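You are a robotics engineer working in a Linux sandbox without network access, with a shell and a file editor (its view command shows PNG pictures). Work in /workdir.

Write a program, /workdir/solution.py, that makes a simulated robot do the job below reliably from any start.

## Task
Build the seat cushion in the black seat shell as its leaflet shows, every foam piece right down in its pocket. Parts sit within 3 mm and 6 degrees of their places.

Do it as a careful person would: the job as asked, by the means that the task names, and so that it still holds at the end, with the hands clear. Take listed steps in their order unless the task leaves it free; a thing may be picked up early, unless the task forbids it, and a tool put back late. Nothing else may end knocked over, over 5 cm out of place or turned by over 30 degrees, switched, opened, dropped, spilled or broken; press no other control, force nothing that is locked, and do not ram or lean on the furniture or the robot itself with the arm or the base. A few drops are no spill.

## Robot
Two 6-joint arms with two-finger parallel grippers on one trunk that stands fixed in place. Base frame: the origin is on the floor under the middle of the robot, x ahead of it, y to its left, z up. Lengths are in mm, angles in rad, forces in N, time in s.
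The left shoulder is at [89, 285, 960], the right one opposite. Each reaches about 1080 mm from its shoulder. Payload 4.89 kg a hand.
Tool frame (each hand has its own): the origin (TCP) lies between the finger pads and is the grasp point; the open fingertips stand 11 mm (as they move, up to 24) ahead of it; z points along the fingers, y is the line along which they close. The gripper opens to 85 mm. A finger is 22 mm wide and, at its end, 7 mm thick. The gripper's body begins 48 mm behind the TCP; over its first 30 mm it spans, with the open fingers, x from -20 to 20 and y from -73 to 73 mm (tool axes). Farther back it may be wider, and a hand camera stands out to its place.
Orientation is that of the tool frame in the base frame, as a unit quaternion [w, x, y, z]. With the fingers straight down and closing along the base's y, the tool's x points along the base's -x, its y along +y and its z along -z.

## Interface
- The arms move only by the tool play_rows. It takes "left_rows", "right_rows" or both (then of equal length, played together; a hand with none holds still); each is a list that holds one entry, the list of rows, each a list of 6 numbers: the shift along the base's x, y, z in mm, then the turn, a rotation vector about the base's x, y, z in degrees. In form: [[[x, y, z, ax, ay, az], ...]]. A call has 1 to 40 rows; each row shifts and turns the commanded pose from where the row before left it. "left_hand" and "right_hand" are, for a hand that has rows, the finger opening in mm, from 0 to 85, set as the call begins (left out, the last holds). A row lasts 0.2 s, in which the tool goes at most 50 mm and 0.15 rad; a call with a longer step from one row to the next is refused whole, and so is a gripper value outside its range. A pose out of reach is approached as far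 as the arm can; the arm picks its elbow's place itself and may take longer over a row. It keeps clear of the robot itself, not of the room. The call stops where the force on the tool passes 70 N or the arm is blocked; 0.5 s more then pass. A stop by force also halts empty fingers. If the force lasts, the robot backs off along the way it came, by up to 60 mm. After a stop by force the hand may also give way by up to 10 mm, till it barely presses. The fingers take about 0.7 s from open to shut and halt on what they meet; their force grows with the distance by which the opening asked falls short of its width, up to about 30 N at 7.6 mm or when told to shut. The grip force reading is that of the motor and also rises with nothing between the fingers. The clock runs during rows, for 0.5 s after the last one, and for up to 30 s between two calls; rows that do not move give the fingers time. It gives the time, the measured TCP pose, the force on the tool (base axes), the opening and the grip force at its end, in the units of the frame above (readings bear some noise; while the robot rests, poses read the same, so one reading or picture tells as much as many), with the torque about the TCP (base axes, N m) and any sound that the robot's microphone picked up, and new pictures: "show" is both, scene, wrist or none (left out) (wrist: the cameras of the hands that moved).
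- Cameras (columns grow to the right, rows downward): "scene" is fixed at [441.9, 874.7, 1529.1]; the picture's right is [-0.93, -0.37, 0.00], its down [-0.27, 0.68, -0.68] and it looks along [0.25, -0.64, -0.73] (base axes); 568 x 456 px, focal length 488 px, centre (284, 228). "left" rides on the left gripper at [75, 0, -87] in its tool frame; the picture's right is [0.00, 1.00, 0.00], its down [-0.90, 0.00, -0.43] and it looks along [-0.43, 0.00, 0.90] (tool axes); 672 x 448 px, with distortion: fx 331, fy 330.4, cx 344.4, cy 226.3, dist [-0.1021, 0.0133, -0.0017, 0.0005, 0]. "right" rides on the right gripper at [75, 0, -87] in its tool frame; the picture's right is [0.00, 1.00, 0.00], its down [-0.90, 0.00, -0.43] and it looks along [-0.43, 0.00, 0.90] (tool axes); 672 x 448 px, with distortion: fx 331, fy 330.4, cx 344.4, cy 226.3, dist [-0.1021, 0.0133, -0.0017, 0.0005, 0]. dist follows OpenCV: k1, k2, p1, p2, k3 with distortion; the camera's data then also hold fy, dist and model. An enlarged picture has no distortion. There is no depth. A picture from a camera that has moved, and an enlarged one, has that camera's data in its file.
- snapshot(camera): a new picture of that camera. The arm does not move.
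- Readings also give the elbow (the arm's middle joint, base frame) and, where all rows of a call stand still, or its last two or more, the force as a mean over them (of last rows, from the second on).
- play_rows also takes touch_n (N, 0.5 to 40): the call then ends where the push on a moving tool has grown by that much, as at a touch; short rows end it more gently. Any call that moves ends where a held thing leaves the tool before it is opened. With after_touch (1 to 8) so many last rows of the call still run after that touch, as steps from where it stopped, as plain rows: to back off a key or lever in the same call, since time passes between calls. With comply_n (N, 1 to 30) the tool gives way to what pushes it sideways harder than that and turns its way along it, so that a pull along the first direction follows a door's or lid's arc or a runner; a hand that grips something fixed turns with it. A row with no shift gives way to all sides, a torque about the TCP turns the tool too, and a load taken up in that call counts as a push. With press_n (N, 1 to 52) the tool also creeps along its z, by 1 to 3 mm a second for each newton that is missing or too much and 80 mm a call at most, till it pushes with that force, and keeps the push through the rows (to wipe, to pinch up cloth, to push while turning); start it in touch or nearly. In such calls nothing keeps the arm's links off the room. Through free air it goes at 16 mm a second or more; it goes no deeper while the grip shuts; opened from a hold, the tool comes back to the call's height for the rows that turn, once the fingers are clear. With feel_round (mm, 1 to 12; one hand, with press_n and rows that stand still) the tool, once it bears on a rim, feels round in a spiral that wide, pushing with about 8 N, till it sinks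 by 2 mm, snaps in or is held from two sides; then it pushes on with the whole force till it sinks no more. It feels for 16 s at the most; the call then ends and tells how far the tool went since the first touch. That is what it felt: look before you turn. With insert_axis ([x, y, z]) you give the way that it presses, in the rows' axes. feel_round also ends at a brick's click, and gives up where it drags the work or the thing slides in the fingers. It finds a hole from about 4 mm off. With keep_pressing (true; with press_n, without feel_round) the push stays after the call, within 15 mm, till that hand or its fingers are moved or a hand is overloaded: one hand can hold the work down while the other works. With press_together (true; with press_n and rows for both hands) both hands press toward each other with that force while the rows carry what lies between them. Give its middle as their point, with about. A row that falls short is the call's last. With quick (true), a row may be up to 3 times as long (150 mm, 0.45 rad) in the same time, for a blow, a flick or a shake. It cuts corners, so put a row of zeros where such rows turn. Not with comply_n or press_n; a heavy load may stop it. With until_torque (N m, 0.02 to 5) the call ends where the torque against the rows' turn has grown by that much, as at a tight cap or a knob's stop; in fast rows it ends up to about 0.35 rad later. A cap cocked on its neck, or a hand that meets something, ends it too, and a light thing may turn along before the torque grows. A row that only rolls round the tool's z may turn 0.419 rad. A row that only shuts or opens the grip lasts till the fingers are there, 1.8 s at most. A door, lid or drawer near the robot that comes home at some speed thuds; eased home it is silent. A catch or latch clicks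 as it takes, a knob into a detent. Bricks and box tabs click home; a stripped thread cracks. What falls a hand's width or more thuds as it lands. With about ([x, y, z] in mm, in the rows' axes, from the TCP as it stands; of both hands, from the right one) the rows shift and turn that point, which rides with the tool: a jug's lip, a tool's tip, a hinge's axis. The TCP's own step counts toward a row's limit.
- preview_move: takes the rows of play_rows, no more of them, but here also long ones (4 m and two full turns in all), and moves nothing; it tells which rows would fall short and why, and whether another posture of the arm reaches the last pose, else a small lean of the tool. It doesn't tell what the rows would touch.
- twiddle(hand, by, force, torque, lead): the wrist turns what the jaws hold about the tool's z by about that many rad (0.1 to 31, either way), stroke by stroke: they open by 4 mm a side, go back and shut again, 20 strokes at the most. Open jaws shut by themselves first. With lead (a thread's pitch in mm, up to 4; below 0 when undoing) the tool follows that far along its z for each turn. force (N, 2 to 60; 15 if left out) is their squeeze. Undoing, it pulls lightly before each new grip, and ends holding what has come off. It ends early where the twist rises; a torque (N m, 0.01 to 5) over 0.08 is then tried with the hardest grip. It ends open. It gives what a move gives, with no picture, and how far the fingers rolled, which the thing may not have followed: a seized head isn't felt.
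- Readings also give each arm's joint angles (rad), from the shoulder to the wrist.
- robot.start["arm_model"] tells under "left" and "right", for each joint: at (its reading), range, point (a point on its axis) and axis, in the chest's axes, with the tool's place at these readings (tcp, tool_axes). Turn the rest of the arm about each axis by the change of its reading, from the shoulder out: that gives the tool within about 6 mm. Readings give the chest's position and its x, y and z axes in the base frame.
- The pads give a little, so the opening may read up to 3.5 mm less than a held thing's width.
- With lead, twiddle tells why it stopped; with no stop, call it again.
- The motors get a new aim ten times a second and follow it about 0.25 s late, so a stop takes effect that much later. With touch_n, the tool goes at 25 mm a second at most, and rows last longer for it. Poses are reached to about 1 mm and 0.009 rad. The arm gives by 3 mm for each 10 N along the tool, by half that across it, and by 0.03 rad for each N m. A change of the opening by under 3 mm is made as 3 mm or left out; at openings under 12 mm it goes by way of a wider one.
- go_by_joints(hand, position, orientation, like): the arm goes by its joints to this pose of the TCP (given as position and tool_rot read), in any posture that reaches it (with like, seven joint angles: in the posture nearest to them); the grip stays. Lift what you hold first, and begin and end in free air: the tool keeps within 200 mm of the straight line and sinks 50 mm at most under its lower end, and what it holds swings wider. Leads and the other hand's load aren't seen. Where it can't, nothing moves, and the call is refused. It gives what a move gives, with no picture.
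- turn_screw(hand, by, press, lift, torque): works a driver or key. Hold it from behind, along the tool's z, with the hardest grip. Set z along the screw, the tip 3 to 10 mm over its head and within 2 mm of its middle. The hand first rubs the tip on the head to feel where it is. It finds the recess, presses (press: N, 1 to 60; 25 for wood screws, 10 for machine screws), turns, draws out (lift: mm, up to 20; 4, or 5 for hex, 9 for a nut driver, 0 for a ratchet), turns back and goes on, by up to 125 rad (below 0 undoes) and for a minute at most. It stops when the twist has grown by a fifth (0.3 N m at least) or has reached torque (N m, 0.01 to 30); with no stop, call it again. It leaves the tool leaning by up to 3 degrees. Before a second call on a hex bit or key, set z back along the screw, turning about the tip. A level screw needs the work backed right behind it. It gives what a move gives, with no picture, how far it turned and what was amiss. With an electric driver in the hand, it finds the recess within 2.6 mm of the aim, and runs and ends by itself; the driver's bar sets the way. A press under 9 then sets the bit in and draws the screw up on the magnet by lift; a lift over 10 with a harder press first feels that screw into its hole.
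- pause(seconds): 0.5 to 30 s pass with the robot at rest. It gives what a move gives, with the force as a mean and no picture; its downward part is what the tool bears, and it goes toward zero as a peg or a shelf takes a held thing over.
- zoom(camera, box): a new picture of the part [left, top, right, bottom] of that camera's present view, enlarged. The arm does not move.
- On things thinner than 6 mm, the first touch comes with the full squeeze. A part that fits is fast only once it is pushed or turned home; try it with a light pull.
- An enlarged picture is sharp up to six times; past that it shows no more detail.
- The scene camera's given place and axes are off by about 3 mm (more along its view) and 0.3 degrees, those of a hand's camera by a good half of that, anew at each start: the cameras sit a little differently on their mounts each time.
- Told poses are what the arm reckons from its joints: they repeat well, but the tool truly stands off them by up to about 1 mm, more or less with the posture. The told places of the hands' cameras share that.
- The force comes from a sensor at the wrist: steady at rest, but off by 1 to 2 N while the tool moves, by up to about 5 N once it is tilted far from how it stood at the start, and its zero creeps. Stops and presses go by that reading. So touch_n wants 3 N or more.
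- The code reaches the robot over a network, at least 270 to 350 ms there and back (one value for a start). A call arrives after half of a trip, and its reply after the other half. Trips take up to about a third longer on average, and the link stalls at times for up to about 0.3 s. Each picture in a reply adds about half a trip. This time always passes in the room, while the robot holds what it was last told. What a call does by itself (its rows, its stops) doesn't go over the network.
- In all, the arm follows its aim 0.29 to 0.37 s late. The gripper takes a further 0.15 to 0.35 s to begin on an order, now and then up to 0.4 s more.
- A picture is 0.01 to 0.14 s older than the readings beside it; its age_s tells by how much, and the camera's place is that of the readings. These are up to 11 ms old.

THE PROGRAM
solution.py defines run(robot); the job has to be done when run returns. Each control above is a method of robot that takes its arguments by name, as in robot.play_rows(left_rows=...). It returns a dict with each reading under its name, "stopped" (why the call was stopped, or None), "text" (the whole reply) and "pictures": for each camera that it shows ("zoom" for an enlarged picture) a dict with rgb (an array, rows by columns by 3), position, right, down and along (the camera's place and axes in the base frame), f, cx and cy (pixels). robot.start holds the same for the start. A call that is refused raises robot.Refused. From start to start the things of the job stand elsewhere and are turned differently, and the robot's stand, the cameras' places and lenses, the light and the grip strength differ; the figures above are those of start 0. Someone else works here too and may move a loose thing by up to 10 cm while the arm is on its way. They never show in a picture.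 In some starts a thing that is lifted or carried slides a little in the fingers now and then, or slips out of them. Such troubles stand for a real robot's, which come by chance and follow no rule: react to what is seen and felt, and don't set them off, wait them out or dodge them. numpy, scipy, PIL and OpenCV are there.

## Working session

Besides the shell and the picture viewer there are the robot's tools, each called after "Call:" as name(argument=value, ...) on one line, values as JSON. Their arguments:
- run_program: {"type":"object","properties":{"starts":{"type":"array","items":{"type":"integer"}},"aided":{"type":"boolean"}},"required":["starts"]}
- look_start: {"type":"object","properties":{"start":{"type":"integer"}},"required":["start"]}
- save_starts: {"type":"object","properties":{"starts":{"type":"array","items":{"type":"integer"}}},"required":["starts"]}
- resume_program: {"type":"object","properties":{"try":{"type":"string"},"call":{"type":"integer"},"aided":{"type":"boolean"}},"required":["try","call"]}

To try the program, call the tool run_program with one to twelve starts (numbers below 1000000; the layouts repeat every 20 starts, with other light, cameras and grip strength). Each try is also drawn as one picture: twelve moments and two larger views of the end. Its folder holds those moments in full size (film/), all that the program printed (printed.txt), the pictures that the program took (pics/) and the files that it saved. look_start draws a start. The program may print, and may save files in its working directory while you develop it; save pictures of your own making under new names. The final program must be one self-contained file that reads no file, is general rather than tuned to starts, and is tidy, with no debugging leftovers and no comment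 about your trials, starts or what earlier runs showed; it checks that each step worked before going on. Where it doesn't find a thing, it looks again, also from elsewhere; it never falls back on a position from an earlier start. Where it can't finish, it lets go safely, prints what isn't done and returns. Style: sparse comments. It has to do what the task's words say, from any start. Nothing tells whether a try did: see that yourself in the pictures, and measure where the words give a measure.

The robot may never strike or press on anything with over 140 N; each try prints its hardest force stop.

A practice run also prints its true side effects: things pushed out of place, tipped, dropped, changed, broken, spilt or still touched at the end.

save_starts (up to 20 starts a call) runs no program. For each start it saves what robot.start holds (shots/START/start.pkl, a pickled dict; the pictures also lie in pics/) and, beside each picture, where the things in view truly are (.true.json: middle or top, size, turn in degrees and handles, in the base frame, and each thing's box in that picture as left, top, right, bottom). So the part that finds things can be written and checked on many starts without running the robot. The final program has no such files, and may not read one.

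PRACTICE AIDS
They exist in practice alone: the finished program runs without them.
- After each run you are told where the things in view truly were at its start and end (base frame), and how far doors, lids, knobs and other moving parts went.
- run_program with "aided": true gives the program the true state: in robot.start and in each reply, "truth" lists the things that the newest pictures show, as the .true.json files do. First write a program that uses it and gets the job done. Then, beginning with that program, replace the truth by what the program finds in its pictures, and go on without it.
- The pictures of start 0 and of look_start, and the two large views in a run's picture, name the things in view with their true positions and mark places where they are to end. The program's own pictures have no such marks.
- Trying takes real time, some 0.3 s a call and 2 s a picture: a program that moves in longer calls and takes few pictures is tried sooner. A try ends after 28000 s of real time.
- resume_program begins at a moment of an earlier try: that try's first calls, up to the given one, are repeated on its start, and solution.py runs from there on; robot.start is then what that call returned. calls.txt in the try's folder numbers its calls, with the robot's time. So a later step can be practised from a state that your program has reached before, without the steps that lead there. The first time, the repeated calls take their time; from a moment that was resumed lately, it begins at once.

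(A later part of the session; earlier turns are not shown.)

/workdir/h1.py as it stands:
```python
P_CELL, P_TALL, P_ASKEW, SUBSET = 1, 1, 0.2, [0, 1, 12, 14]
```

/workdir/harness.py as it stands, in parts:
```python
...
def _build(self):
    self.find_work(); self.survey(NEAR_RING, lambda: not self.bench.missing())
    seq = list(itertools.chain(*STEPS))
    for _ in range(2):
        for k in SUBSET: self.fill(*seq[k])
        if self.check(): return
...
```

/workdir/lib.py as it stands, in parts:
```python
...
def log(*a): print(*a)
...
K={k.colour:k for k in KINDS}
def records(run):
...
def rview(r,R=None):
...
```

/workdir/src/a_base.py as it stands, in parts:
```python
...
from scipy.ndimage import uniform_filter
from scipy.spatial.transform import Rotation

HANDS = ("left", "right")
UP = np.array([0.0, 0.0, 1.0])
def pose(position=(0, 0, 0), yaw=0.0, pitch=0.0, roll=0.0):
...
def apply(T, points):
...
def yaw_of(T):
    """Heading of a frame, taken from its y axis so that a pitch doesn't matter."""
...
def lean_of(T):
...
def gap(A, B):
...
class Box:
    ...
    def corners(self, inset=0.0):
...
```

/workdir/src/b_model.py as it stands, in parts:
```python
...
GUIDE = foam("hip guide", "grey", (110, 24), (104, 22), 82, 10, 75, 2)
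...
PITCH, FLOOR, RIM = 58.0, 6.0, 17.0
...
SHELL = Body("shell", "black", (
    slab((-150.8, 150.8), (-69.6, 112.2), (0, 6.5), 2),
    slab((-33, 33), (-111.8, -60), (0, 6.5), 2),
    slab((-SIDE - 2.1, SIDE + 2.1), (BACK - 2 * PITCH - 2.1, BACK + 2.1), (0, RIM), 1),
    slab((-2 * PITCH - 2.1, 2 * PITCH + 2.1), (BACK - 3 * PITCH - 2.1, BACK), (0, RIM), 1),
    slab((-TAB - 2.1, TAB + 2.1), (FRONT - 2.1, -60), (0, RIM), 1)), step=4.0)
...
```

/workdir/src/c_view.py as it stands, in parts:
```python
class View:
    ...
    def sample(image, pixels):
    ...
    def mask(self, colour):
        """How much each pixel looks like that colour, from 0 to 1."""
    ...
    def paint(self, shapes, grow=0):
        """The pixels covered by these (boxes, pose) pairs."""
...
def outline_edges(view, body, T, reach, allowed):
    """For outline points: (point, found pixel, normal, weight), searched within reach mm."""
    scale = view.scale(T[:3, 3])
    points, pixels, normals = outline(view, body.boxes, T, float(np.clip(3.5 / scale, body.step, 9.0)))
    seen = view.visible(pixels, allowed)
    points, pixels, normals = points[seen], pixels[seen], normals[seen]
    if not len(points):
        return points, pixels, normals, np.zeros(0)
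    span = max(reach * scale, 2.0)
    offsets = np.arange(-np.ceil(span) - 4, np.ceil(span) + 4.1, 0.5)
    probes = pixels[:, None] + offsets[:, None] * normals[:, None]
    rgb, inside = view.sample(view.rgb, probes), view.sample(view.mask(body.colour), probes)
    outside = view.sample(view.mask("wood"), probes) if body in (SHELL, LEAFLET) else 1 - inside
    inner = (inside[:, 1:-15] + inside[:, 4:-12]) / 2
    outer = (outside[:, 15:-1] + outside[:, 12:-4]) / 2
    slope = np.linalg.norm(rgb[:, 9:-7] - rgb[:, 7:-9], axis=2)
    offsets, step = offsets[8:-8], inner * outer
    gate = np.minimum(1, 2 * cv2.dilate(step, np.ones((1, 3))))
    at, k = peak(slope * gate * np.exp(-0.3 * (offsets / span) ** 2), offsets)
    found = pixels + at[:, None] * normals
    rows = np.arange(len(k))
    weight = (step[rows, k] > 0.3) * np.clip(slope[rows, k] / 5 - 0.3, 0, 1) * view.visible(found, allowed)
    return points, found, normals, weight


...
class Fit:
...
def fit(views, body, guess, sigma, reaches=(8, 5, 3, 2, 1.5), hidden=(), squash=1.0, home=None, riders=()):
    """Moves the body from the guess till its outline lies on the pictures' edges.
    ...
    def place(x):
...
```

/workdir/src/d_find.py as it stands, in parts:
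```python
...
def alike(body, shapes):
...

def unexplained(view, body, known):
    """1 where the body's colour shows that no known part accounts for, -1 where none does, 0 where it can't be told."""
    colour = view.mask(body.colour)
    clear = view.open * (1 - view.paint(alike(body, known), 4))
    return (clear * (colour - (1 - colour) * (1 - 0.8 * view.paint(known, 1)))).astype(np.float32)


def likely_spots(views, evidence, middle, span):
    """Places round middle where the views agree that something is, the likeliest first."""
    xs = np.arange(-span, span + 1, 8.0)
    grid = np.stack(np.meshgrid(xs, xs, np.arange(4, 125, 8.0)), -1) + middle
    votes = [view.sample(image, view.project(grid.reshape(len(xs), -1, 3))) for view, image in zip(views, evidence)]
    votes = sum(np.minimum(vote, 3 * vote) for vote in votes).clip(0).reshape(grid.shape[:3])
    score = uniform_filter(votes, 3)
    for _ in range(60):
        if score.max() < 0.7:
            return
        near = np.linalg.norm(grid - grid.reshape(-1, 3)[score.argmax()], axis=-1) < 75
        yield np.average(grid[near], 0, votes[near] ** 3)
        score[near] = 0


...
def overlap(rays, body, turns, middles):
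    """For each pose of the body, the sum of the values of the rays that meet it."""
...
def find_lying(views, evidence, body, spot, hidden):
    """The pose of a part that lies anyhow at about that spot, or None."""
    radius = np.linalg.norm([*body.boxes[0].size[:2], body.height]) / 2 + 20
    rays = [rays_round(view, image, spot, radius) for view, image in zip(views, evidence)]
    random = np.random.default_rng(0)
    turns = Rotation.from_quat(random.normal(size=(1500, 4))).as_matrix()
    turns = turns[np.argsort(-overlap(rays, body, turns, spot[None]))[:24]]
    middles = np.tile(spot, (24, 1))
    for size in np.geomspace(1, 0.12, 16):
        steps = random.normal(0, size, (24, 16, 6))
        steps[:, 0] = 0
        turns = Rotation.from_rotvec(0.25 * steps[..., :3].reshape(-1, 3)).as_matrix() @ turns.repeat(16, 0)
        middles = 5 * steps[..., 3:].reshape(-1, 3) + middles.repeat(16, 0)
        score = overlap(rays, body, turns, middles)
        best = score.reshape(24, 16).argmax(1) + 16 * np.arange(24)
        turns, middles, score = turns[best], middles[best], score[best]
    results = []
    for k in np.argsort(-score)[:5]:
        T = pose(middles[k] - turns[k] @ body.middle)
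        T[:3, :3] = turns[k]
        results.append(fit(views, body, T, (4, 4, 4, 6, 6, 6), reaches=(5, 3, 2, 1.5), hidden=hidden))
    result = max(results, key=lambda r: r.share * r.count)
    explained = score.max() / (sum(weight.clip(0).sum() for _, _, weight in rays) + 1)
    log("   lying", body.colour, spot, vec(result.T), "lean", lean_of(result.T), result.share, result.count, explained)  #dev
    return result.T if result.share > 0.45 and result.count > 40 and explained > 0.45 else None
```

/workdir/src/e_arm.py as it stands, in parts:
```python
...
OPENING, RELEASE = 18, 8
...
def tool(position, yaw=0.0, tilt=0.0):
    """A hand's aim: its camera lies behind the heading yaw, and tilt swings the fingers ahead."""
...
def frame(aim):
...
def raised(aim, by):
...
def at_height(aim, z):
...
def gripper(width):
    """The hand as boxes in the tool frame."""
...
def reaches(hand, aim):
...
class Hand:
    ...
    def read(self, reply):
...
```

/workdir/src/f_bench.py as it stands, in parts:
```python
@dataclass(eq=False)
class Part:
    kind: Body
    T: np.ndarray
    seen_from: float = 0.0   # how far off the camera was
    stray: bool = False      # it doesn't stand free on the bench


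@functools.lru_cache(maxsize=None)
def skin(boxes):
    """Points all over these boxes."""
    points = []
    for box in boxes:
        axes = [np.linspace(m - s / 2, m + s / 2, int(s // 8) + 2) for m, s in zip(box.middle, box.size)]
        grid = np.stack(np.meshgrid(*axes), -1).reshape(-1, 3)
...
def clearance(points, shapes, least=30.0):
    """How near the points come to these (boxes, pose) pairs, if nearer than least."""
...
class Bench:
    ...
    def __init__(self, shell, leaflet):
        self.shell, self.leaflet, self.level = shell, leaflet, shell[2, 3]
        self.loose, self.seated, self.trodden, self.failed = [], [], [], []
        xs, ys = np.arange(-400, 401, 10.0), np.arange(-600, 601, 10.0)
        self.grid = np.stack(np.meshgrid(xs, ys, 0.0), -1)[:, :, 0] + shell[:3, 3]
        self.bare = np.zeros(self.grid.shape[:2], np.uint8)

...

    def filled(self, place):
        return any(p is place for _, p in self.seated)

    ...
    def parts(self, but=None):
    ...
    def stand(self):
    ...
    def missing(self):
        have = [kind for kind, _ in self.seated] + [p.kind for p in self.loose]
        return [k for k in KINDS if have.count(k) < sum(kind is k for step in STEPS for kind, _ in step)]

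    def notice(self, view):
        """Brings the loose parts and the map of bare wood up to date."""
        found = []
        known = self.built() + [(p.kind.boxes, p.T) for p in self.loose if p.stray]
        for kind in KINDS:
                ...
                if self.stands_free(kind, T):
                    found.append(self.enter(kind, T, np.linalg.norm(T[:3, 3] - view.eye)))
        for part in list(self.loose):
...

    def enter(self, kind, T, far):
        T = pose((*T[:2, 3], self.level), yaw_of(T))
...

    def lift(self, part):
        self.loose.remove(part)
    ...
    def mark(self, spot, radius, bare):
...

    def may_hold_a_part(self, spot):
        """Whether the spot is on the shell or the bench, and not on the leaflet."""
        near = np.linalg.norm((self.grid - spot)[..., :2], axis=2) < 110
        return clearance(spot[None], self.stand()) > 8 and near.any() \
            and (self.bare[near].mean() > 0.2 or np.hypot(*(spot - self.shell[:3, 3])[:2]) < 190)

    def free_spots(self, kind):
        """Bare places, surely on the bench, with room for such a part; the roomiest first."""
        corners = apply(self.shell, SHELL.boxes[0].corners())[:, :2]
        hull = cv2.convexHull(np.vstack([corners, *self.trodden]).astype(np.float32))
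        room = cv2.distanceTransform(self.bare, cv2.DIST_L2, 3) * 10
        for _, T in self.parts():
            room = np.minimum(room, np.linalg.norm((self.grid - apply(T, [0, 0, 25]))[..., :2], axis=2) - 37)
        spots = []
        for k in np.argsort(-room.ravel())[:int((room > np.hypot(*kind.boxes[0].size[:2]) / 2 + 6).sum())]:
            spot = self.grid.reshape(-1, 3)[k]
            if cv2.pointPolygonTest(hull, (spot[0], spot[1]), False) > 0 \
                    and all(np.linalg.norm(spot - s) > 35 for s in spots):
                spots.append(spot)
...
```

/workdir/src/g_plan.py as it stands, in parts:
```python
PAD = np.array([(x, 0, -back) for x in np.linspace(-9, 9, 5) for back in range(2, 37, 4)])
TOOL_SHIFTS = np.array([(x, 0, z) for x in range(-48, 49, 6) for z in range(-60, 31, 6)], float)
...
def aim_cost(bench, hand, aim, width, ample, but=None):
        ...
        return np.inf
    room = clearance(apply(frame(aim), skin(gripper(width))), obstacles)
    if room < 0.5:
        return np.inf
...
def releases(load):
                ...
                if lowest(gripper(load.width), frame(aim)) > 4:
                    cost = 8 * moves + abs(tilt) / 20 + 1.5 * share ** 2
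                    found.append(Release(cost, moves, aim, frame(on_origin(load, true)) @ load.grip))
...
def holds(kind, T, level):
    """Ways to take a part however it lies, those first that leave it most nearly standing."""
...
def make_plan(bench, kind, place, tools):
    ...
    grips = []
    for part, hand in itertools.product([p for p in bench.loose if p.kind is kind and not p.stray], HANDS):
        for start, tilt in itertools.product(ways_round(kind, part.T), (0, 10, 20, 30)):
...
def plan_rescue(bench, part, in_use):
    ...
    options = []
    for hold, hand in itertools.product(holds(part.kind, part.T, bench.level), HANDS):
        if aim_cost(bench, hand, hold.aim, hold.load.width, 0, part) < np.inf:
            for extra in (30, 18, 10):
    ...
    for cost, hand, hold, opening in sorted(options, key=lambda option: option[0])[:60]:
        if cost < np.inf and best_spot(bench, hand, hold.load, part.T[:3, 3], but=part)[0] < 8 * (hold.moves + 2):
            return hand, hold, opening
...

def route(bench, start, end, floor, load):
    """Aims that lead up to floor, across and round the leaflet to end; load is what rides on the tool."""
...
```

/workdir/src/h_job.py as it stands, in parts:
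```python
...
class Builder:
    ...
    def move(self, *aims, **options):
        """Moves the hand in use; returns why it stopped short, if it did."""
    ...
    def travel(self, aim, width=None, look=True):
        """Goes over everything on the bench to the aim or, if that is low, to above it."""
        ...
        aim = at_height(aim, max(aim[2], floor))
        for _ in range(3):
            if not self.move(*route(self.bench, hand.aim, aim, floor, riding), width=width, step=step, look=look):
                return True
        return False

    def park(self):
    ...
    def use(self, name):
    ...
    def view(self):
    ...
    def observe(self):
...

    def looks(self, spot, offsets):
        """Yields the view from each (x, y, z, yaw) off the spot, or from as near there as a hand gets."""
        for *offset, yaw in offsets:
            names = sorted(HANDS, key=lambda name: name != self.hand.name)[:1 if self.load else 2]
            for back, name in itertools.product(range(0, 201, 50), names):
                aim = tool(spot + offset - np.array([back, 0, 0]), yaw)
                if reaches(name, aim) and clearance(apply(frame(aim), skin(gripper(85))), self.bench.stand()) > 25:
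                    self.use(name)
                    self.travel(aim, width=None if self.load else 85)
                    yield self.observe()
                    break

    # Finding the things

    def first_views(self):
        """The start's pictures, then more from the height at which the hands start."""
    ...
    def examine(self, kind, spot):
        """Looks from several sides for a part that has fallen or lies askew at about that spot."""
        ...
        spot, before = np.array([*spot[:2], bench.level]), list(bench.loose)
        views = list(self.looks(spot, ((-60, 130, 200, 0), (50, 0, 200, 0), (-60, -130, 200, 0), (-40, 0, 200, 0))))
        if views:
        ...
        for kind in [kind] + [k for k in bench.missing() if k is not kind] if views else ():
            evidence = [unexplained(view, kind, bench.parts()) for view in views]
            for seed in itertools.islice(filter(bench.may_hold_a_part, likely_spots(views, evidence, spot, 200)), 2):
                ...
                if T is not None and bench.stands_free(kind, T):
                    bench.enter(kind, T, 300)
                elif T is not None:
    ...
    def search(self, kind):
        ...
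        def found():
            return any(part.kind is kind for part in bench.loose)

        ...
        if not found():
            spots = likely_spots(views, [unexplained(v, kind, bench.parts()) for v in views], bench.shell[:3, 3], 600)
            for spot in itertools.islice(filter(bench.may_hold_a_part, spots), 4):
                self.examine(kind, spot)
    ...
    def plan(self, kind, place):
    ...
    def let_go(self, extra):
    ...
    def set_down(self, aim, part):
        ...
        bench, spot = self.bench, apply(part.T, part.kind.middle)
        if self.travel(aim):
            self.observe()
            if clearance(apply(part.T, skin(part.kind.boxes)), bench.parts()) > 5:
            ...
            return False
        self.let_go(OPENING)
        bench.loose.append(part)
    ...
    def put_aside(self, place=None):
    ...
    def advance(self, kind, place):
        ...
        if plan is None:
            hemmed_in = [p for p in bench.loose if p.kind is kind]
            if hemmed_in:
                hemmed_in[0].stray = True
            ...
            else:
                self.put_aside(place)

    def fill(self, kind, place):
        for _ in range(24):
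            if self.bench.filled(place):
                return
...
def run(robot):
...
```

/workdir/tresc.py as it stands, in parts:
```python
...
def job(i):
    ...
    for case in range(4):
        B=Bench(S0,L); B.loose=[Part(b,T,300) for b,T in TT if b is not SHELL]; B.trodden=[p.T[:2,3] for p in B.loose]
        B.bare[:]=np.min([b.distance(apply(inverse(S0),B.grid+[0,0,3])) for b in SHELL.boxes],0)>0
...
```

```bash
cd /workdir && cat > sub.py <<'E'
def sub(f,a,b,n=1):
    f='/workdir/src/'+f if not f.startswith(('/','.')) else f
    s=open(f).read(); assert s.count(a)==n,(f,s.count(a),a); open(f,'w').write(s.replace(a,b))
def between(f,a,b,new):
    f='/workdir/src/'+f; s=open(f).read(); i=s.index(a); j=s.index(b,i) if b else len(s); open(f,'w').write(s[:i]+new+s[j:])
E
python - <<'E'
from sub import *
sub('a_base.py','from scipy.spatial.transform','from scipy.spatial import ConvexHull\nfrom scipy.spatial.transform')
sub('c_view.py','''    slope = np.linalg.norm(''','''    if body.colour == "grey":
        light = view.sample(view.light, probes)
        outer = np.maximum(outer, np.clip((light[:, 3:-13] / (light[:, 13:-3] + 0.01) - 1.15) / 0.3, 0, 1))
    slope = np.linalg.norm(''')
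between('d_find.py','def unexplained','def likely_spots','''def unexplained(view, body, known, shell):
    """1 where the body's colour shows that no known part accounts for, -1 where none does, 0 where it can't be told."""
    colour = view.mask(body.colour)
    value = colour - (1 - colour) * (1 - 0.8 * view.paint(known, 1))
    if body.colour == "grey":
        # A guide's shaded sides are as dark as the shell.
        shaded = np.maximum(colour, view.mask("black")) * np.clip((0.68 - view.light) / 0.12, 0, 1)
        value += shaded * (np.where(view.paint([(SHELL.boxes, shell)], 6), -0.1, 0.6) - value)
    return (value * view.open * (1 - view.paint(alike(body, known), 4))).astype(np.float32)


''')
sub('d_find.py','''    turns = Rotation.from_quat(random.normal(size=(1500, 4))).as_matrix()
    turns = turns[np.argsort(-overlap(rays, body, turns, spot[None]))[:24]]
    middles = np.tile(spot, (24, 1))
''','''    turns = Rotation.from_quat(random.normal(size=(3000, 4))).as_matrix()
    middles = random.normal(spot, radius / 12 * np.array([1, 1, 2]), (3000, 3))
    best = np.argsort(-overlap(rays, body, turns, middles))[:24]
    turns, middles = turns[best], middles[best]
''')
between('d_find.py','    results = []\n    for k in np.argsort(-score)','    explained =','''    centre = body.height / 2 * UP
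    flips = [np.eye(4)] + [pose(centre, roll=180) @ pose(-centre)] * (body.turns == 2)
    results = []
    for k, flip in itertools.product(np.argsort(-score)[:5], flips):
        T = pose(middles[k] - turns[k] @ body.middle)
        T[:3, :3] = turns[k]
        results.append(fit(views, body, T @ flip, (4, 4, 4, 6, 6, 6), reaches=(7, 5, 3, 2, 1.5), hidden=hidden))
    result = max(results, key=lambda r: r.share * r.count * (1 + 0.05 * r.T[2, 2]))
''')
between('f_bench.py','@dataclass(eq=False)','@functools','''@dataclass(eq=False)
class Part:
    kind: Body
    T: np.ndarray
    seen_from: float = 0.0        # how far off the camera was
    stray: bool = False           # it doesn't stand free on the bench
    only_eye: np.ndarray = None   # while it may be something else that looks so from there

    @property
    def sure(self):
        return self.only_eye is None


''')
sub('f_bench.py','''        self.loose, self.seated, self.trodden, self.failed = [], [], [], []
''','''        self.loose, self.seated, self.failed = [], [], []
        self.hull = ConvexHull(apply(shell, SHELL.boxes[0].corners())[:, :2])
''')
sub('f_bench.py','''    def filled(self''','''    def beyond(self, points):
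        """How far the points lie outside the area that is known to be bench, since things stand round it."""
        return (np.asarray(points)[..., :2] @ self.hull.equations[:, :2].T + self.hull.equations[:, 2]).max(-1)

    def filled(self''')
sub('f_bench.py','[p.kind for p in self.loose]','[p.kind for p in self.loose if p.sure]')
sub('f_bench.py','self.enter(kind, T, np.linalg.norm(T[:3, 3] - view.eye))','self.enter(kind, T, view.eye)')
between('f_bench.py','    def enter(','    def lift(','''    def enter(self, kind, T, eye=None):
        """Notes a standing part that was seen from that eye, or from several sides."""
        T = pose((*T[:2, 3], self.level), yaw_of(T))
        far = 250 if eye is None else np.linalg.norm(T[:3, 3] - eye)
        near = [p for p in self.loose if gap(p.T, T) < (24 if GUIDE in (kind, p.kind) else 36) and not p.stray]
        part = next((p for p in near if p.kind is kind), None) or Part(kind, T, np.inf, only_eye=eye)
        if part.sure or eye is None or kind.turns == 4 or self.beyond(T[:3, 3]) < 30 \\
                or (gap(part.T, T) < 12 and np.linalg.norm(eye - part.only_eye) > 60):
            part.only_eye = None
        if far < max(1.2 * part.seen_from, 300):
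            part.T, part.seen_from = T, far
        self.loose = [p for p in self.loose if p not in near] + [part]
        if part.sure:
            self.hull = ConvexHull(np.vstack([self.hull.points[self.hull.vertices], part.T[:2, 3]]))
        return part

''')
between('f_bench.py','    def may_hold_a_part',None,'''    def may_hold_a_part(self, spot):
        return self.beyond(spot) < 200 and clearance(spot[None], self.stand()) > 8

    def free_spots(self, kind):
        """Bare places, surely on the bench, with room for such a part; the roomiest first."""
        beyond = self.beyond(self.grid)
        room = np.minimum(cv2.distanceTransform(self.bare, cv2.DIST_L2, 3) * 10, 65 - beyond) * (beyond < 0)
        for _, T in self.parts():
            room = np.minimum(room, np.linalg.norm((self.grid - apply(T, [0, 0, 25]))[..., :2], axis=2) - 37)
        spots = []
        for k in np.argsort(-room.ravel())[:int((room > np.hypot(*kind.boxes[0].size[:2]) / 2 + 6).sum())]:
            spot = self.grid.reshape(-1, 3)[k]
            if all(np.linalg.norm(spot - s) > 35 for s in spots):
                spots.append(spot)
        return spots


''')
sub('g_plan.py','''    room = clearance(apply(frame(aim), skin(gripper(width))), obstacles)
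''','''    points = apply(frame(aim), skin(gripper(width)))
    # What stands beside the bench isn't known, so the arm stays high there.
    for low, margin in ((points[points[:, 2] < bench.level + 175], 125), (joints[joints[:, 2] < bench.level + 225], 75)):
        if (bench.beyond(low) > margin).any():
            return np.inf
    room = clearance(points, obstacles)
''')
sub('g_plan.py','if p.kind is kind and not p.stray]','if p.kind is kind and p.sure and not p.stray]')
sub('h_job.py','''            if not self.move(*route(self.bench, hand.aim, aim, floor, riding), width=width, step=step, look=look):
                return True
        return False
''','''            before = hand.aim
            if not self.move(*route(self.bench, before, aim, floor, riding), width=width, step=step, look=look):
                return True
            if hand.reply["stopped"] or np.linalg.norm(hand.force) > 12:
                back = (before - hand.aim)[:3] * [1, 1, 0]
                self.move(hand.aim + [*back * min(1, 40 / (np.linalg.norm(back) + 1)), 0, 0], step=10)
                self.move(raised(hand.aim, 60), step=15)
                break
        return False
''')
sub('h_job.py','''        for _ in range(3):
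            before = hand.aim''','''        for _ in range(2):
            before = hand.aim''')
between('h_job.py','    def looks(','    # Finding the things','''    def looks(self, spot, offsets):
        """Yields the view from each (x, y, z, yaw) off the spot, or from as near there as a hand safely gets."""
        bench = self.bench
        for *offset, yaw in offsets:
            names = sorted(HANDS, key=lambda name: name != self.hand.name)[:1 if self.load else 2]
            wish = tool(spot + offset, yaw)
            for aim, name in itertools.product(np.linspace(wish, [*bench.shell[:2, 3] - [60, 0], *wish[2:]], 9), names):
                if reaches(name, aim) and (bench.beyond(aim) < 100 or aim[2] > bench.level + 250) \\
                        and clearance(apply(frame(aim), skin(gripper(85))), bench.stand()) > 25:
                    self.use(name)
                    self.travel(aim, width=None if self.load else 85)
                    yield self.observe()
                    break

''')
sub('h_job.py','((-60, 130, 200, 0), (50, 0, 200, 0), (-60, -130, 200, 0), (-40, 0, 200, 0))','((10, 120, 200, 0), (60, 0, 200, 0), (10, -120, 200, 0), (-60, 0, 200, 0))')
sub('h_job.py','unexplained(view, kind, bench.parts())','unexplained(view, kind, bench.parts(), bench.shell)')
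sub('h_job.py','''            spots = likely_spots(views, [unexplained(v, kind, bench.parts()) for v in views], bench.shell[:3, 3], 600)
''','''            bench.loose = [part for part in bench.loose if part.sure]
            evidence = [unexplained(view, kind, bench.parts(), bench.shell) for view in views]
            spots = likely_spots(views, evidence, bench.shell[:3, 3], 600)
''')
sub('h_job.py','bench.enter(kind, T, 300)','bench.enter(kind, T)')
sub('h_job.py','any(part.kind is kind for part in bench.loose)','any(part.kind is kind and part.sure for part in bench.loose)')
sub('h_job.py','[p for p in bench.loose if p.kind is kind]\n','[p for p in bench.loose if p.kind is kind and p.sure]\n')
between('h_job.py','        if self.travel(aim):\n            self.observe()','        self.let_go(OPENING)','''        touched = False
        if self.travel(aim):
            self.observe()
            if clearance(apply(part.T, skin(part.kind.boxes)), bench.parts()) > 5:
                touched = self.move(raised(aim, -13), step=4, touch=4) and self.hand.reply["stopped"]
        log("   set down", self.hand.T[2, 3] - aim[2], aim, part.stray)  #dev
        if not touched or self.hand.T[2, 3] > aim[2] + 16:
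            bench.failed.append((self.hand.name, aim))
            bench.mark(spot, 30, False)
            return False
''')
sub('h_job.py','''            else:
                self.put_aside(place)
''','''            else:
                self.put_aside(place)
                if plan.direct and bench.missing():
                    self.examine(bench.missing()[0], apply(bench.shell, place[:3, 3]))
''')
sub('./tplan.py',"B.trodden=[p.T[:2,3] for p in B.loose]","B.hull=ConvexHull(np.vstack([B.hull.points]+[p.T[:2,3] for p in B.loose]))")
sub('./tresc.py',"B.trodden=[p.T[:2,3] for p in B.loose]","B.hull=ConvexHull(np.vstack([B.hull.points]+[p.T[:2,3] for p in B.loose]))")
E
cat > t15.py <<'E'
# replay every recorded examine offline and compare with the truth
from lib import *
import sys,time
from multiprocessing import Pool
def job(run):
    R=records(run); out=[]; t=0; ex=None
    for l in open(run+'/log.txt'):
        if l.startswith('  pic'): t=float(l.split()[2])
        if l.startswith('!examine'): ex=(l.split()[1],np.array([float(a) for a in re.findall(r'-?\d+\.?\d*',l)][:2]+[740.]),t)
        if l.startswith('   lying') and ex and (len(sys.argv)<3 or ex[0]==sys.argv[2]):
            kind=K[ex[0]]; spot=ex[1]; rs=[r for r in R if ex[2]<r['t']<=t][-4:]; ex=None; V=[rview(r,R) for r in rs]; r=rs[-1]; r0=rs[0]
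            known=[(K[c].boxes,r['shell']@p) for c,p in r['seated']]+[(K[c].boxes,p) for c,p in r['loose'] if c!=kind.colour or any(gap(p,q)<9 for d,q in r0['loose']) or gap(p,pose(spot))>130]
            E=[unexplained(v,kind,known,r['shell']) for v in V]; t0=time.time(); seeds=list(itertools.islice(likely_spots(V,E,spot,200),2))
            tr=[x for q in rs for x in q['truth'] if x['name'].startswith(kind.colour) and x['centre'][2]>700 and 'tape' not in x['name'] and all(np.hypot(*(T[:2,3]-x['centre'][:2]))>9 for b,T in known if b is kind.boxes)]
            x=min(tr,key=lambda x:np.hypot(*(x['centre']-spot)[:2])) if tr else None
            msg=[]; import lib; lib.log=lambda *a:msg.append(a); T=None
            for s in seeds:
                T=find_lying(V,E,kind,s,alike(kind,known))
                if T is not None: break
            out.append(f"{run[-3:]} {t:.0f} {kind.colour} true {x and (x['centre'],x['tilt'])} "+(f"err {(apply(T,[0,0,kind.height/2])-x['centre']).round() if x else None} lean {lean_of(T):.0f}" if T is not None else 'NONE')+' '+' | '.join(f'{m[6]:.2f} {m[7]} {m[8]:.2f}' for m in msg)+f' {time.time()-t0:.0f}s')
    return out
if __name__=='__main__':
    for o in Pool(2).imap(job,sorted(glob.glob(f'runs/{sys.argv[1]}*'))): print('\n'.join(o),flush=True)
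E
./build.sh "harness.py h1.py"; OMP_NUM_THREADS=1 timeout 550 python t15.py 010
```

```text
1779 solution.py
141 117 yellow true ([646.0, 173.0, 779.0], 0) err [-4.  0. -0.] lean 1 0.99 293 0.99 1s
141 246 grey true ([625.0, 292.0, 792.0], 6) err [-3.  1. -0.] lean 6 0.84 320 0.91 1s
141 359 orange true ([747.0, 25.0, 757.0], 92) err [1. 0. 0.] lean 92 0.99 284 0.98 1s
141 382 orange true ([747.0, 25.0, 757.0], 92) err [ 1.  0. -1.] lean 92 0.99 405 0.95 1s
141 431 orange true ([538.0, -97.0, 757.0], 92) err [-0.  0. -0.] lean 92 1.00 394 0.96 1s
141 479 orange true ([808.0, -142.0, 757.0], 92) err [ 0.  1. -1.] lean 92 0.98 391 0.95 1s
142 71 blue true ([535.0, 212.0, 778.0], 88) err [-2.  1.  0.] lean 88 0.96 324 0.98 0s
142 174 yellow true ([694.0, 361.0, 762.0], 0) err [-2.  0.  1.] lean 1 0.90 233 0.99 0s
142 266 grey true ([635.0, 291.0, 793.0], 6) err [-1.  1. -1.] lean 6 0.77 262 0.95 1s
148 82 blue true ([899.0, 217.0, 763.0], 103) err [-1.  2. -2.] lean 103 0.95 213 0.97 0s
148 130 blue true ([619.0, 348.0, 763.0], 103) err [-2.  1. -0.] lean 103 1.00 374 0.97 0s
148 237 yellow true None err None lean 179 0.94 297 0.99 0s
148 287 yellow true ([607.0, 347.0, 763.0], 105) err [-1.  1. -1.] lean 105 0.99 372 0.98 0s
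148 399 grey true ([673.0, 220.0, 768.0], 91) err [-2.  1. -0.] lean 91 0.93 500 0.98 1s
148 412 grey true ([673.0, 220.0, 768.0], 91) err [-2.  1. -0.] lean 91 0.91 478 0.99 1s
148 426 grey true ([673.0, 220.0, 768.0], 91) err [-2.  1. -0.] lean 91 0.90 474 0.99 1s
148 481 grey true ([724.0, 377.0, 794.0], 93) err [-2.  1. -1.] lean 92 0.93 500 0.97 1s
148 601 orange true ([794.0, 78.0, 771.0], 80) err [-1.  2.  1.] lean 80 0.93 258 0.94 1s
154 75 blue true ([843.0, 353.0, 763.0], 103) err [-4. -2. -1.] lean 103 1.00 243 0.98 0s
154 124 blue true ([788.0, 287.0, 763.0], 103) err [-4. -2. -0.] lean 103 1.00 391 0.97 1s
154 236 yellow true ([733.0, 482.0, 763.0], 105) err [-4. -3.  0.] lean 104 0.97 252 0.98 0s
154 347 grey true ([627.0, 370.0, 765.0], 92) err [-4. -3.  0.] lean 93 0.41 123 0.48 | 0.93 472 0.99 2s
154 516 orange true ([797.0, 169.0, 757.0], 92) err [-1.  0.  3.] lean 92 1.00 326 0.96 1s
154 627 orange true None NONE 0.40 112 0.70 | 0.34 89 0.68 1s
154 639 orange true None NONE 0.39 96 0.68 | 0.36 70 0.58 1s
154 656 orange true None NONE 0.29 77 0.59 | 0.29 74 0.58 1s
154 676 orange true None NONE 0.37 96 0.66 | 0.37 92 0.72 1s
154 746 orange true None NONE 0.42 118 0.71 | 0.41 78 0.65 1s
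154 759 orange true None NONE 0.42 113 0.67 | 0.32 81 0.57 1s
154 776 orange true None NONE 0.30 78 0.56 | 0.25 71 0.56 1s
154 797 orange true None NONE 0.35 92 0.63 | 0.39 99 0.69 1s
```

```bash
cd /workdir && python ev.py 010_start141 340 520 all | grep -v -e ' pic ' -e ' shell' | cut -c1-170; python ev.py 010_start148 385 560 all | grep -v -e ' pic ' -e ' shell' | cut -c1-170
```

```text
== runs/010_start141
359  lying orange [729.9 30.7 770.2] [721.7 33.9 732.0 30. 11.9 85.8] lean 29.2 0.4 124 0.8 
359 !rescue orange lean 29.2 ('right', ([740.6, 30.2, 776.0, -89.2, -10. ]), 0, 32, 62) 
367  hover [-2.1 -0.5 1.0] 0.0 10 
367 !examine orange [738.7 26.2 765.4] 
382  lying orange [740.4 26.5 763.1] [706.1 33.2 757.5 -64.1 78.8 -75.4] lean 91.6 1.0 408 0.9 
382 !rescue orange lean 91.6 ('right', ([713. , 31.9, 763.3, -10.7, 0. ]), 1, 52, 82) 
387  hover [-0.1 -0.5 0.0] 1.0 140 
387  shut 52.0 21.5 
405  stopped: stopped in row 29 (right hand): touch [501.7 -97. 765.6 -0. -0.2] 52.0 [-0.3 -0.1 0.9] 
405  set down 0.8 [503.4 -99.1 764.7 0. -0.3] True 
405 !examine orange [534.6 -99.1 757.6] 
431  lying orange [534.4 -96.2 761.3] [495.4 -96.0 757.8 71.6 69.3 68.3] lean 91.6 1.0 394 0.9 
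431 !rescue orange lean 91.6 ('right', ([537.9, -96.7, 768.6, -1.0, 0. ]), 1, 46, 76) 
436  hover [ 0.2 -0.5 -0.1] 1.0 152 
436  shut 45.9 21.5 
453  stopped: stopped in row 29 (right hand): touch [ 807.9 -142.3 770.2 -29.9 -0.5] 45.9 [-0.6 -0.5 0. ] 
453  set down 0.7 [ 808.4 -141.3 769.4 -30. -0.3] True 
453 !examine orange [ 804.6 -139.1 757.6] 
479  lying orange [ 804.1 -139.7 763.1] [ 771.5 -120.1 757.7 -52.6 92.7 -88.6] lean 92.0 0.9 391 0.9 
479 !rescue orange lean 92.0 ('right', ([ 813.6, -144.3 , 766.6, 150.1, 30. ]), 0, 46, 76) 
487  hover [-2.1 0.1 1.3] 0.8 108 
487  shut 45.9 21.6 
487  stopped: fell short [791.2 -81.6 902. 24.7 -21.5] 45.9 [ 0.5 0.7 -0.1] 
487  stopped: fell short [790.3 -81.5 902.7 23.9 -21.6] 45.9 [ 0.1 1.3 -0.5] 
487  stopped: fell short [788.8 -81.5 902.7 22.8 -22.0] 45.9 [ 1.5 1.4 -0.7] 
487  set down 111.7 [779.4 -37.4 790.9 -60. -56.5] False 
513  stopped: stopped in row 31 (right hand): touch [484.7 -10.1 790.6 0. -56.4] 45.9 [1.9 3.3 0.4] 
513  set down -0.3 [484.2 -9.1 790.9 0. -56.5] False 
== runs/010_start148
399  lying grey [686.7 219.7 768.6] [ 662.9 261.2 768.5 -13.2 122.1 -120.5 ] lean 90.8 0.8 475 0.8 
399 !rescue grey lean 90.8 None 
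399 !examine grey [670.4 225.1 767.9] 
412  lying grey [659.2 216.4 777.6] [662.7 261.2 768.5 90.8 10.0 8.7] lean 91.2 0.8 470 0.9 
412 !rescue grey lean 91.2 None 
412 !examine grey [670.3 225.1 767.7] 
426  lying grey [659.2 216.5 777.4] [662.2 257.0 791.1 -14.3 140.4 -99.2] lean 109.4 0.5 333 0.9 
426 !rescue grey lean 109.4 ('left', ([637.4, 212.0, 780.4, 12.3, -50. ]), 1, 82, 85) 
434  hover [ 3.9 0.6 -3.0] 0.7 84 
434  shut 82.1 39.0 
454  stopped: stopped in row 30 (left hand): touch [711. 384.1 758.5 -0.0 39.6] 82.1 [-1.2 -0.5 1.4] 
454  set down -2.3 [710.7 383.6 760.8 0. 39.3] True 
454 !examine grey [714.0 387.7 794.5] 
481  lying grey [726.4 376.3 779.7] [722.7 418.8 794.2 71.3 70.7 -68.3] lean 92.4 0.9 497 0.8 
481 !rescue grey lean 92.4 ('left', ([722.4, 366.3, 806.3, 89.6, 40. ]), 0, 22, 52) 
491  hover [-0.7 0.5 -0.2] 0.7 123 
491  shut 24.5 38.6 
509  stopped: stopped in row 35 (left hand): touch [625.6 349.2 802.4 -0.3 -42.8] 24.5 [2.6 1.2 2.6] 
509  set down -0.0 [625.4 347.7 802.4 0. -42.4 ] False 
524 plan hip guide ('left', ([603.1, 350.3, 814.5, -0.4, 0. ]), True, (0.5)) 
533  low [-0.0 -0.1 -1.5 0. 0. -0.0] 0.7 138 
533  shut 22.0 38.9 
543  load [-0.1 0.1 0. -0.5 0.1 -0.1] 0.8 101 w 22.0 
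549  load [ 0.0 0.4 0.2 -0.3 0.1 -0. ] 0.8 98 w 22.0 
549  stopped: stopped in row 11 (left hand): touch [789. 281.1 820.5 -6.7 -0.0] 22.0 [-0.1 0.2 1.3] 
549  depth [ 0.0 0.3 -0.6 0.0 -0.1] [-0.1 0.2 1.3] 
560  seat grey [ 0.2 -0.2 -1.6 -0.1 0.2 0.0] 0.9 109 True 
560 plan knee pommel ('right', ([ 904.4, -154.8 , 813.5, -7.9, 0. ]), True, (3.5)) 
```

```bash
cd /workdir && python - <<'E'
from sub import *
sub('d_find.py','result.share > 0.45 and result.count > 40 and explained > 0.45','result.share > 0.55 and result.count > 50 and explained > 0.5')
sub('g_plan.py','cost = 8 * moves +','cost = MOVE_COST * moves +')
sub('g_plan.py','< 8 * (hold.moves + 2)','< MOVE_COST * (hold.moves + 1)')
sub('g_plan.py','PAD = np.array(','MOVE_COST = 16.0\nPAD = np.array(')
sub('g_plan.py','''    for hold, hand in itertools.product(holds(part.kind, part.T, bench.level), HANDS):
''','''    ways = holds(part.kind, part.T, bench.level) + holds(part.kind, part.T, bench.level + RIM)
    for hold, hand in itertools.product(ways, HANDS):
''')
between('g_plan.py','def route(',None,'''def route(bench, hand, start, end, floor, riding):
    """Aims that lead up to floor, across within reach and round the leaflet to end."""
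    first = at_height(start, max(start[2], floor))
    options = []
    for back in range(0, 301, 50):
        limit = max(first[0], end[0]) - back
        way = [first] + [np.array([limit, *a[1:]]) for a in (first, end) if a[0] > limit] + [end]
        stations = [a for pair in zip(way, way[1:]) for a in np.linspace(*pair, 12)]
        room = [clearance(apply(frame(a), riding), bench.stand()) for a in stations]
        tight = min(room) < min(25, room[0] - 2, room[-1] - 2)
        short = reaches(hand, first) and reaches(hand, end) and not all(reaches(hand, a) for a in stations)
        options.append((-min(room) if tight else -np.inf, short, back, way))
        if not (tight or short):
            break
    way = min(options)[3]
    return way if first[2] > start[2] + 1 else way[1:]


''')
sub('h_job.py','route(self.bench, before, aim, floor, riding), width=width, step=step, look=look):','way, width=width, step=step, look=look):')
sub('h_job.py','''            before = hand.aim
''','''            before = hand.aim
            way = route(self.bench, hand.name, before, aim, floor, riding)
''')
E
cat > h2.py <<'E'
P_CELL, P_TALL, P_ASKEW, SUBSET = 0.3, 0.6, 0.2, range(15)
E
./build.sh "harness.py h2.py"; OMP_NUM_THREADS=1 timeout 280 python tplan.py | awk '{n=gsub(/\*/,"*"); print $1, n, (/NONE/?"NONE":"")}' | tr '\n' ';' & OMP_NUM_THREADS=1 timeout 500 python tresc.py 100 10 14; wait
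```

```text
1787 solution.py
10 green m1 at [338. 184.] top [ 0.7 -0.7]: l(-47,-50,w36+30)>(30,33)m0 6s
10 green m1 at [ 622. -146.] top [ 0.9 -0.4]: r(-26,-60,w36+30)>(0,33)m0 4s
10 grey m2 at [ 378. -216.] top [1.  0.3]: l(-75,40,w82+3)>(30,-50)m1 l(-60,40,w22+30)>(30,-30)m0 30s
10 orange m1 at [473. -73.] top [0.9 0.5]: l(31,0,w32+30)>(0,0)m1 r(-0,-50,w32+30)>(-60,38)m0 12s
11 yellow m1 at [589. 407.] top [0.5 0.8]: l(61,-50,w36+30)>(-60,39)m0 4s
11 green m2 at [400.   2.] top [-0. -0.]: l(30,-30,w52+30)>(0,22)m1 l(0,-60,w36+30)>(30,33)m0 15s
11 grey m2 at [677.  25.] top [0.4 0.9]: l(-22,40,w82+3)>(30,-50)m1 l(-60,40,w22+30)>(30,-30)m0 29s
11 orange m1 at [676. 301.] top [-0.2  1. ]: l(-79,-10,w46+30)>(0,-10)m1 l(0,30,w46+30)>(0,-57)m0 5s
12 yellow m1 at [651. 419.] top [-0.6 -0.7]: l(-129,-60,w52+30)>(0,29)m0 17s
12 blue m1 at [720. 501.] top [ 0.9 -0.3]: l(160,30,w36+30)>(-30,-55)m0 3s
12 grey m2 at [622.  14.] top [-1.   0.1]: l(85,40,w82+3)>(0,-50)m1 l(-90,40,w22+30)>(30,-40)m0 29s
12 orange m1 at [666.  25.] top [0.2 1. ]: l(76,0,w46+30)>(0,-0)m1 l(-0,-50,w46+30)>(0,37)m0 4s
13 blue m1 at [417. 514.] top [ 0.9 -0.3]: l(164,40,w36+18)>(-30,-55)m0 2s
13 blue m2 at [574. 401.] top [0. 0.]: l(48,-40,w52+30)>(0,10)m1 l(0,-60,w36+30)>(30,35)m0 13s
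13 grey m2 at [622.  -5.] top [0.1 1. ]: l(-4,40,w82+3)>(0,-50)m1 l(-90,40,w22+30)>(0,-40)m0 25s
13 orange m1 at [643. -22.] top [-0.9 -0.4]: l(25,40,w46+30)>(0,-47)m0 3s
0 3 ;1 0 ;2 0 ;3 2 ;4 0 ;5 0 ;6 0 ;7 2 ;8 0 ;9 0 ;10 0 ;11 0 ;12 0 ;13 0 ;14 0 ;15 0 ;16 0 ;17 0 ;18 0 ;19 0 ;
```

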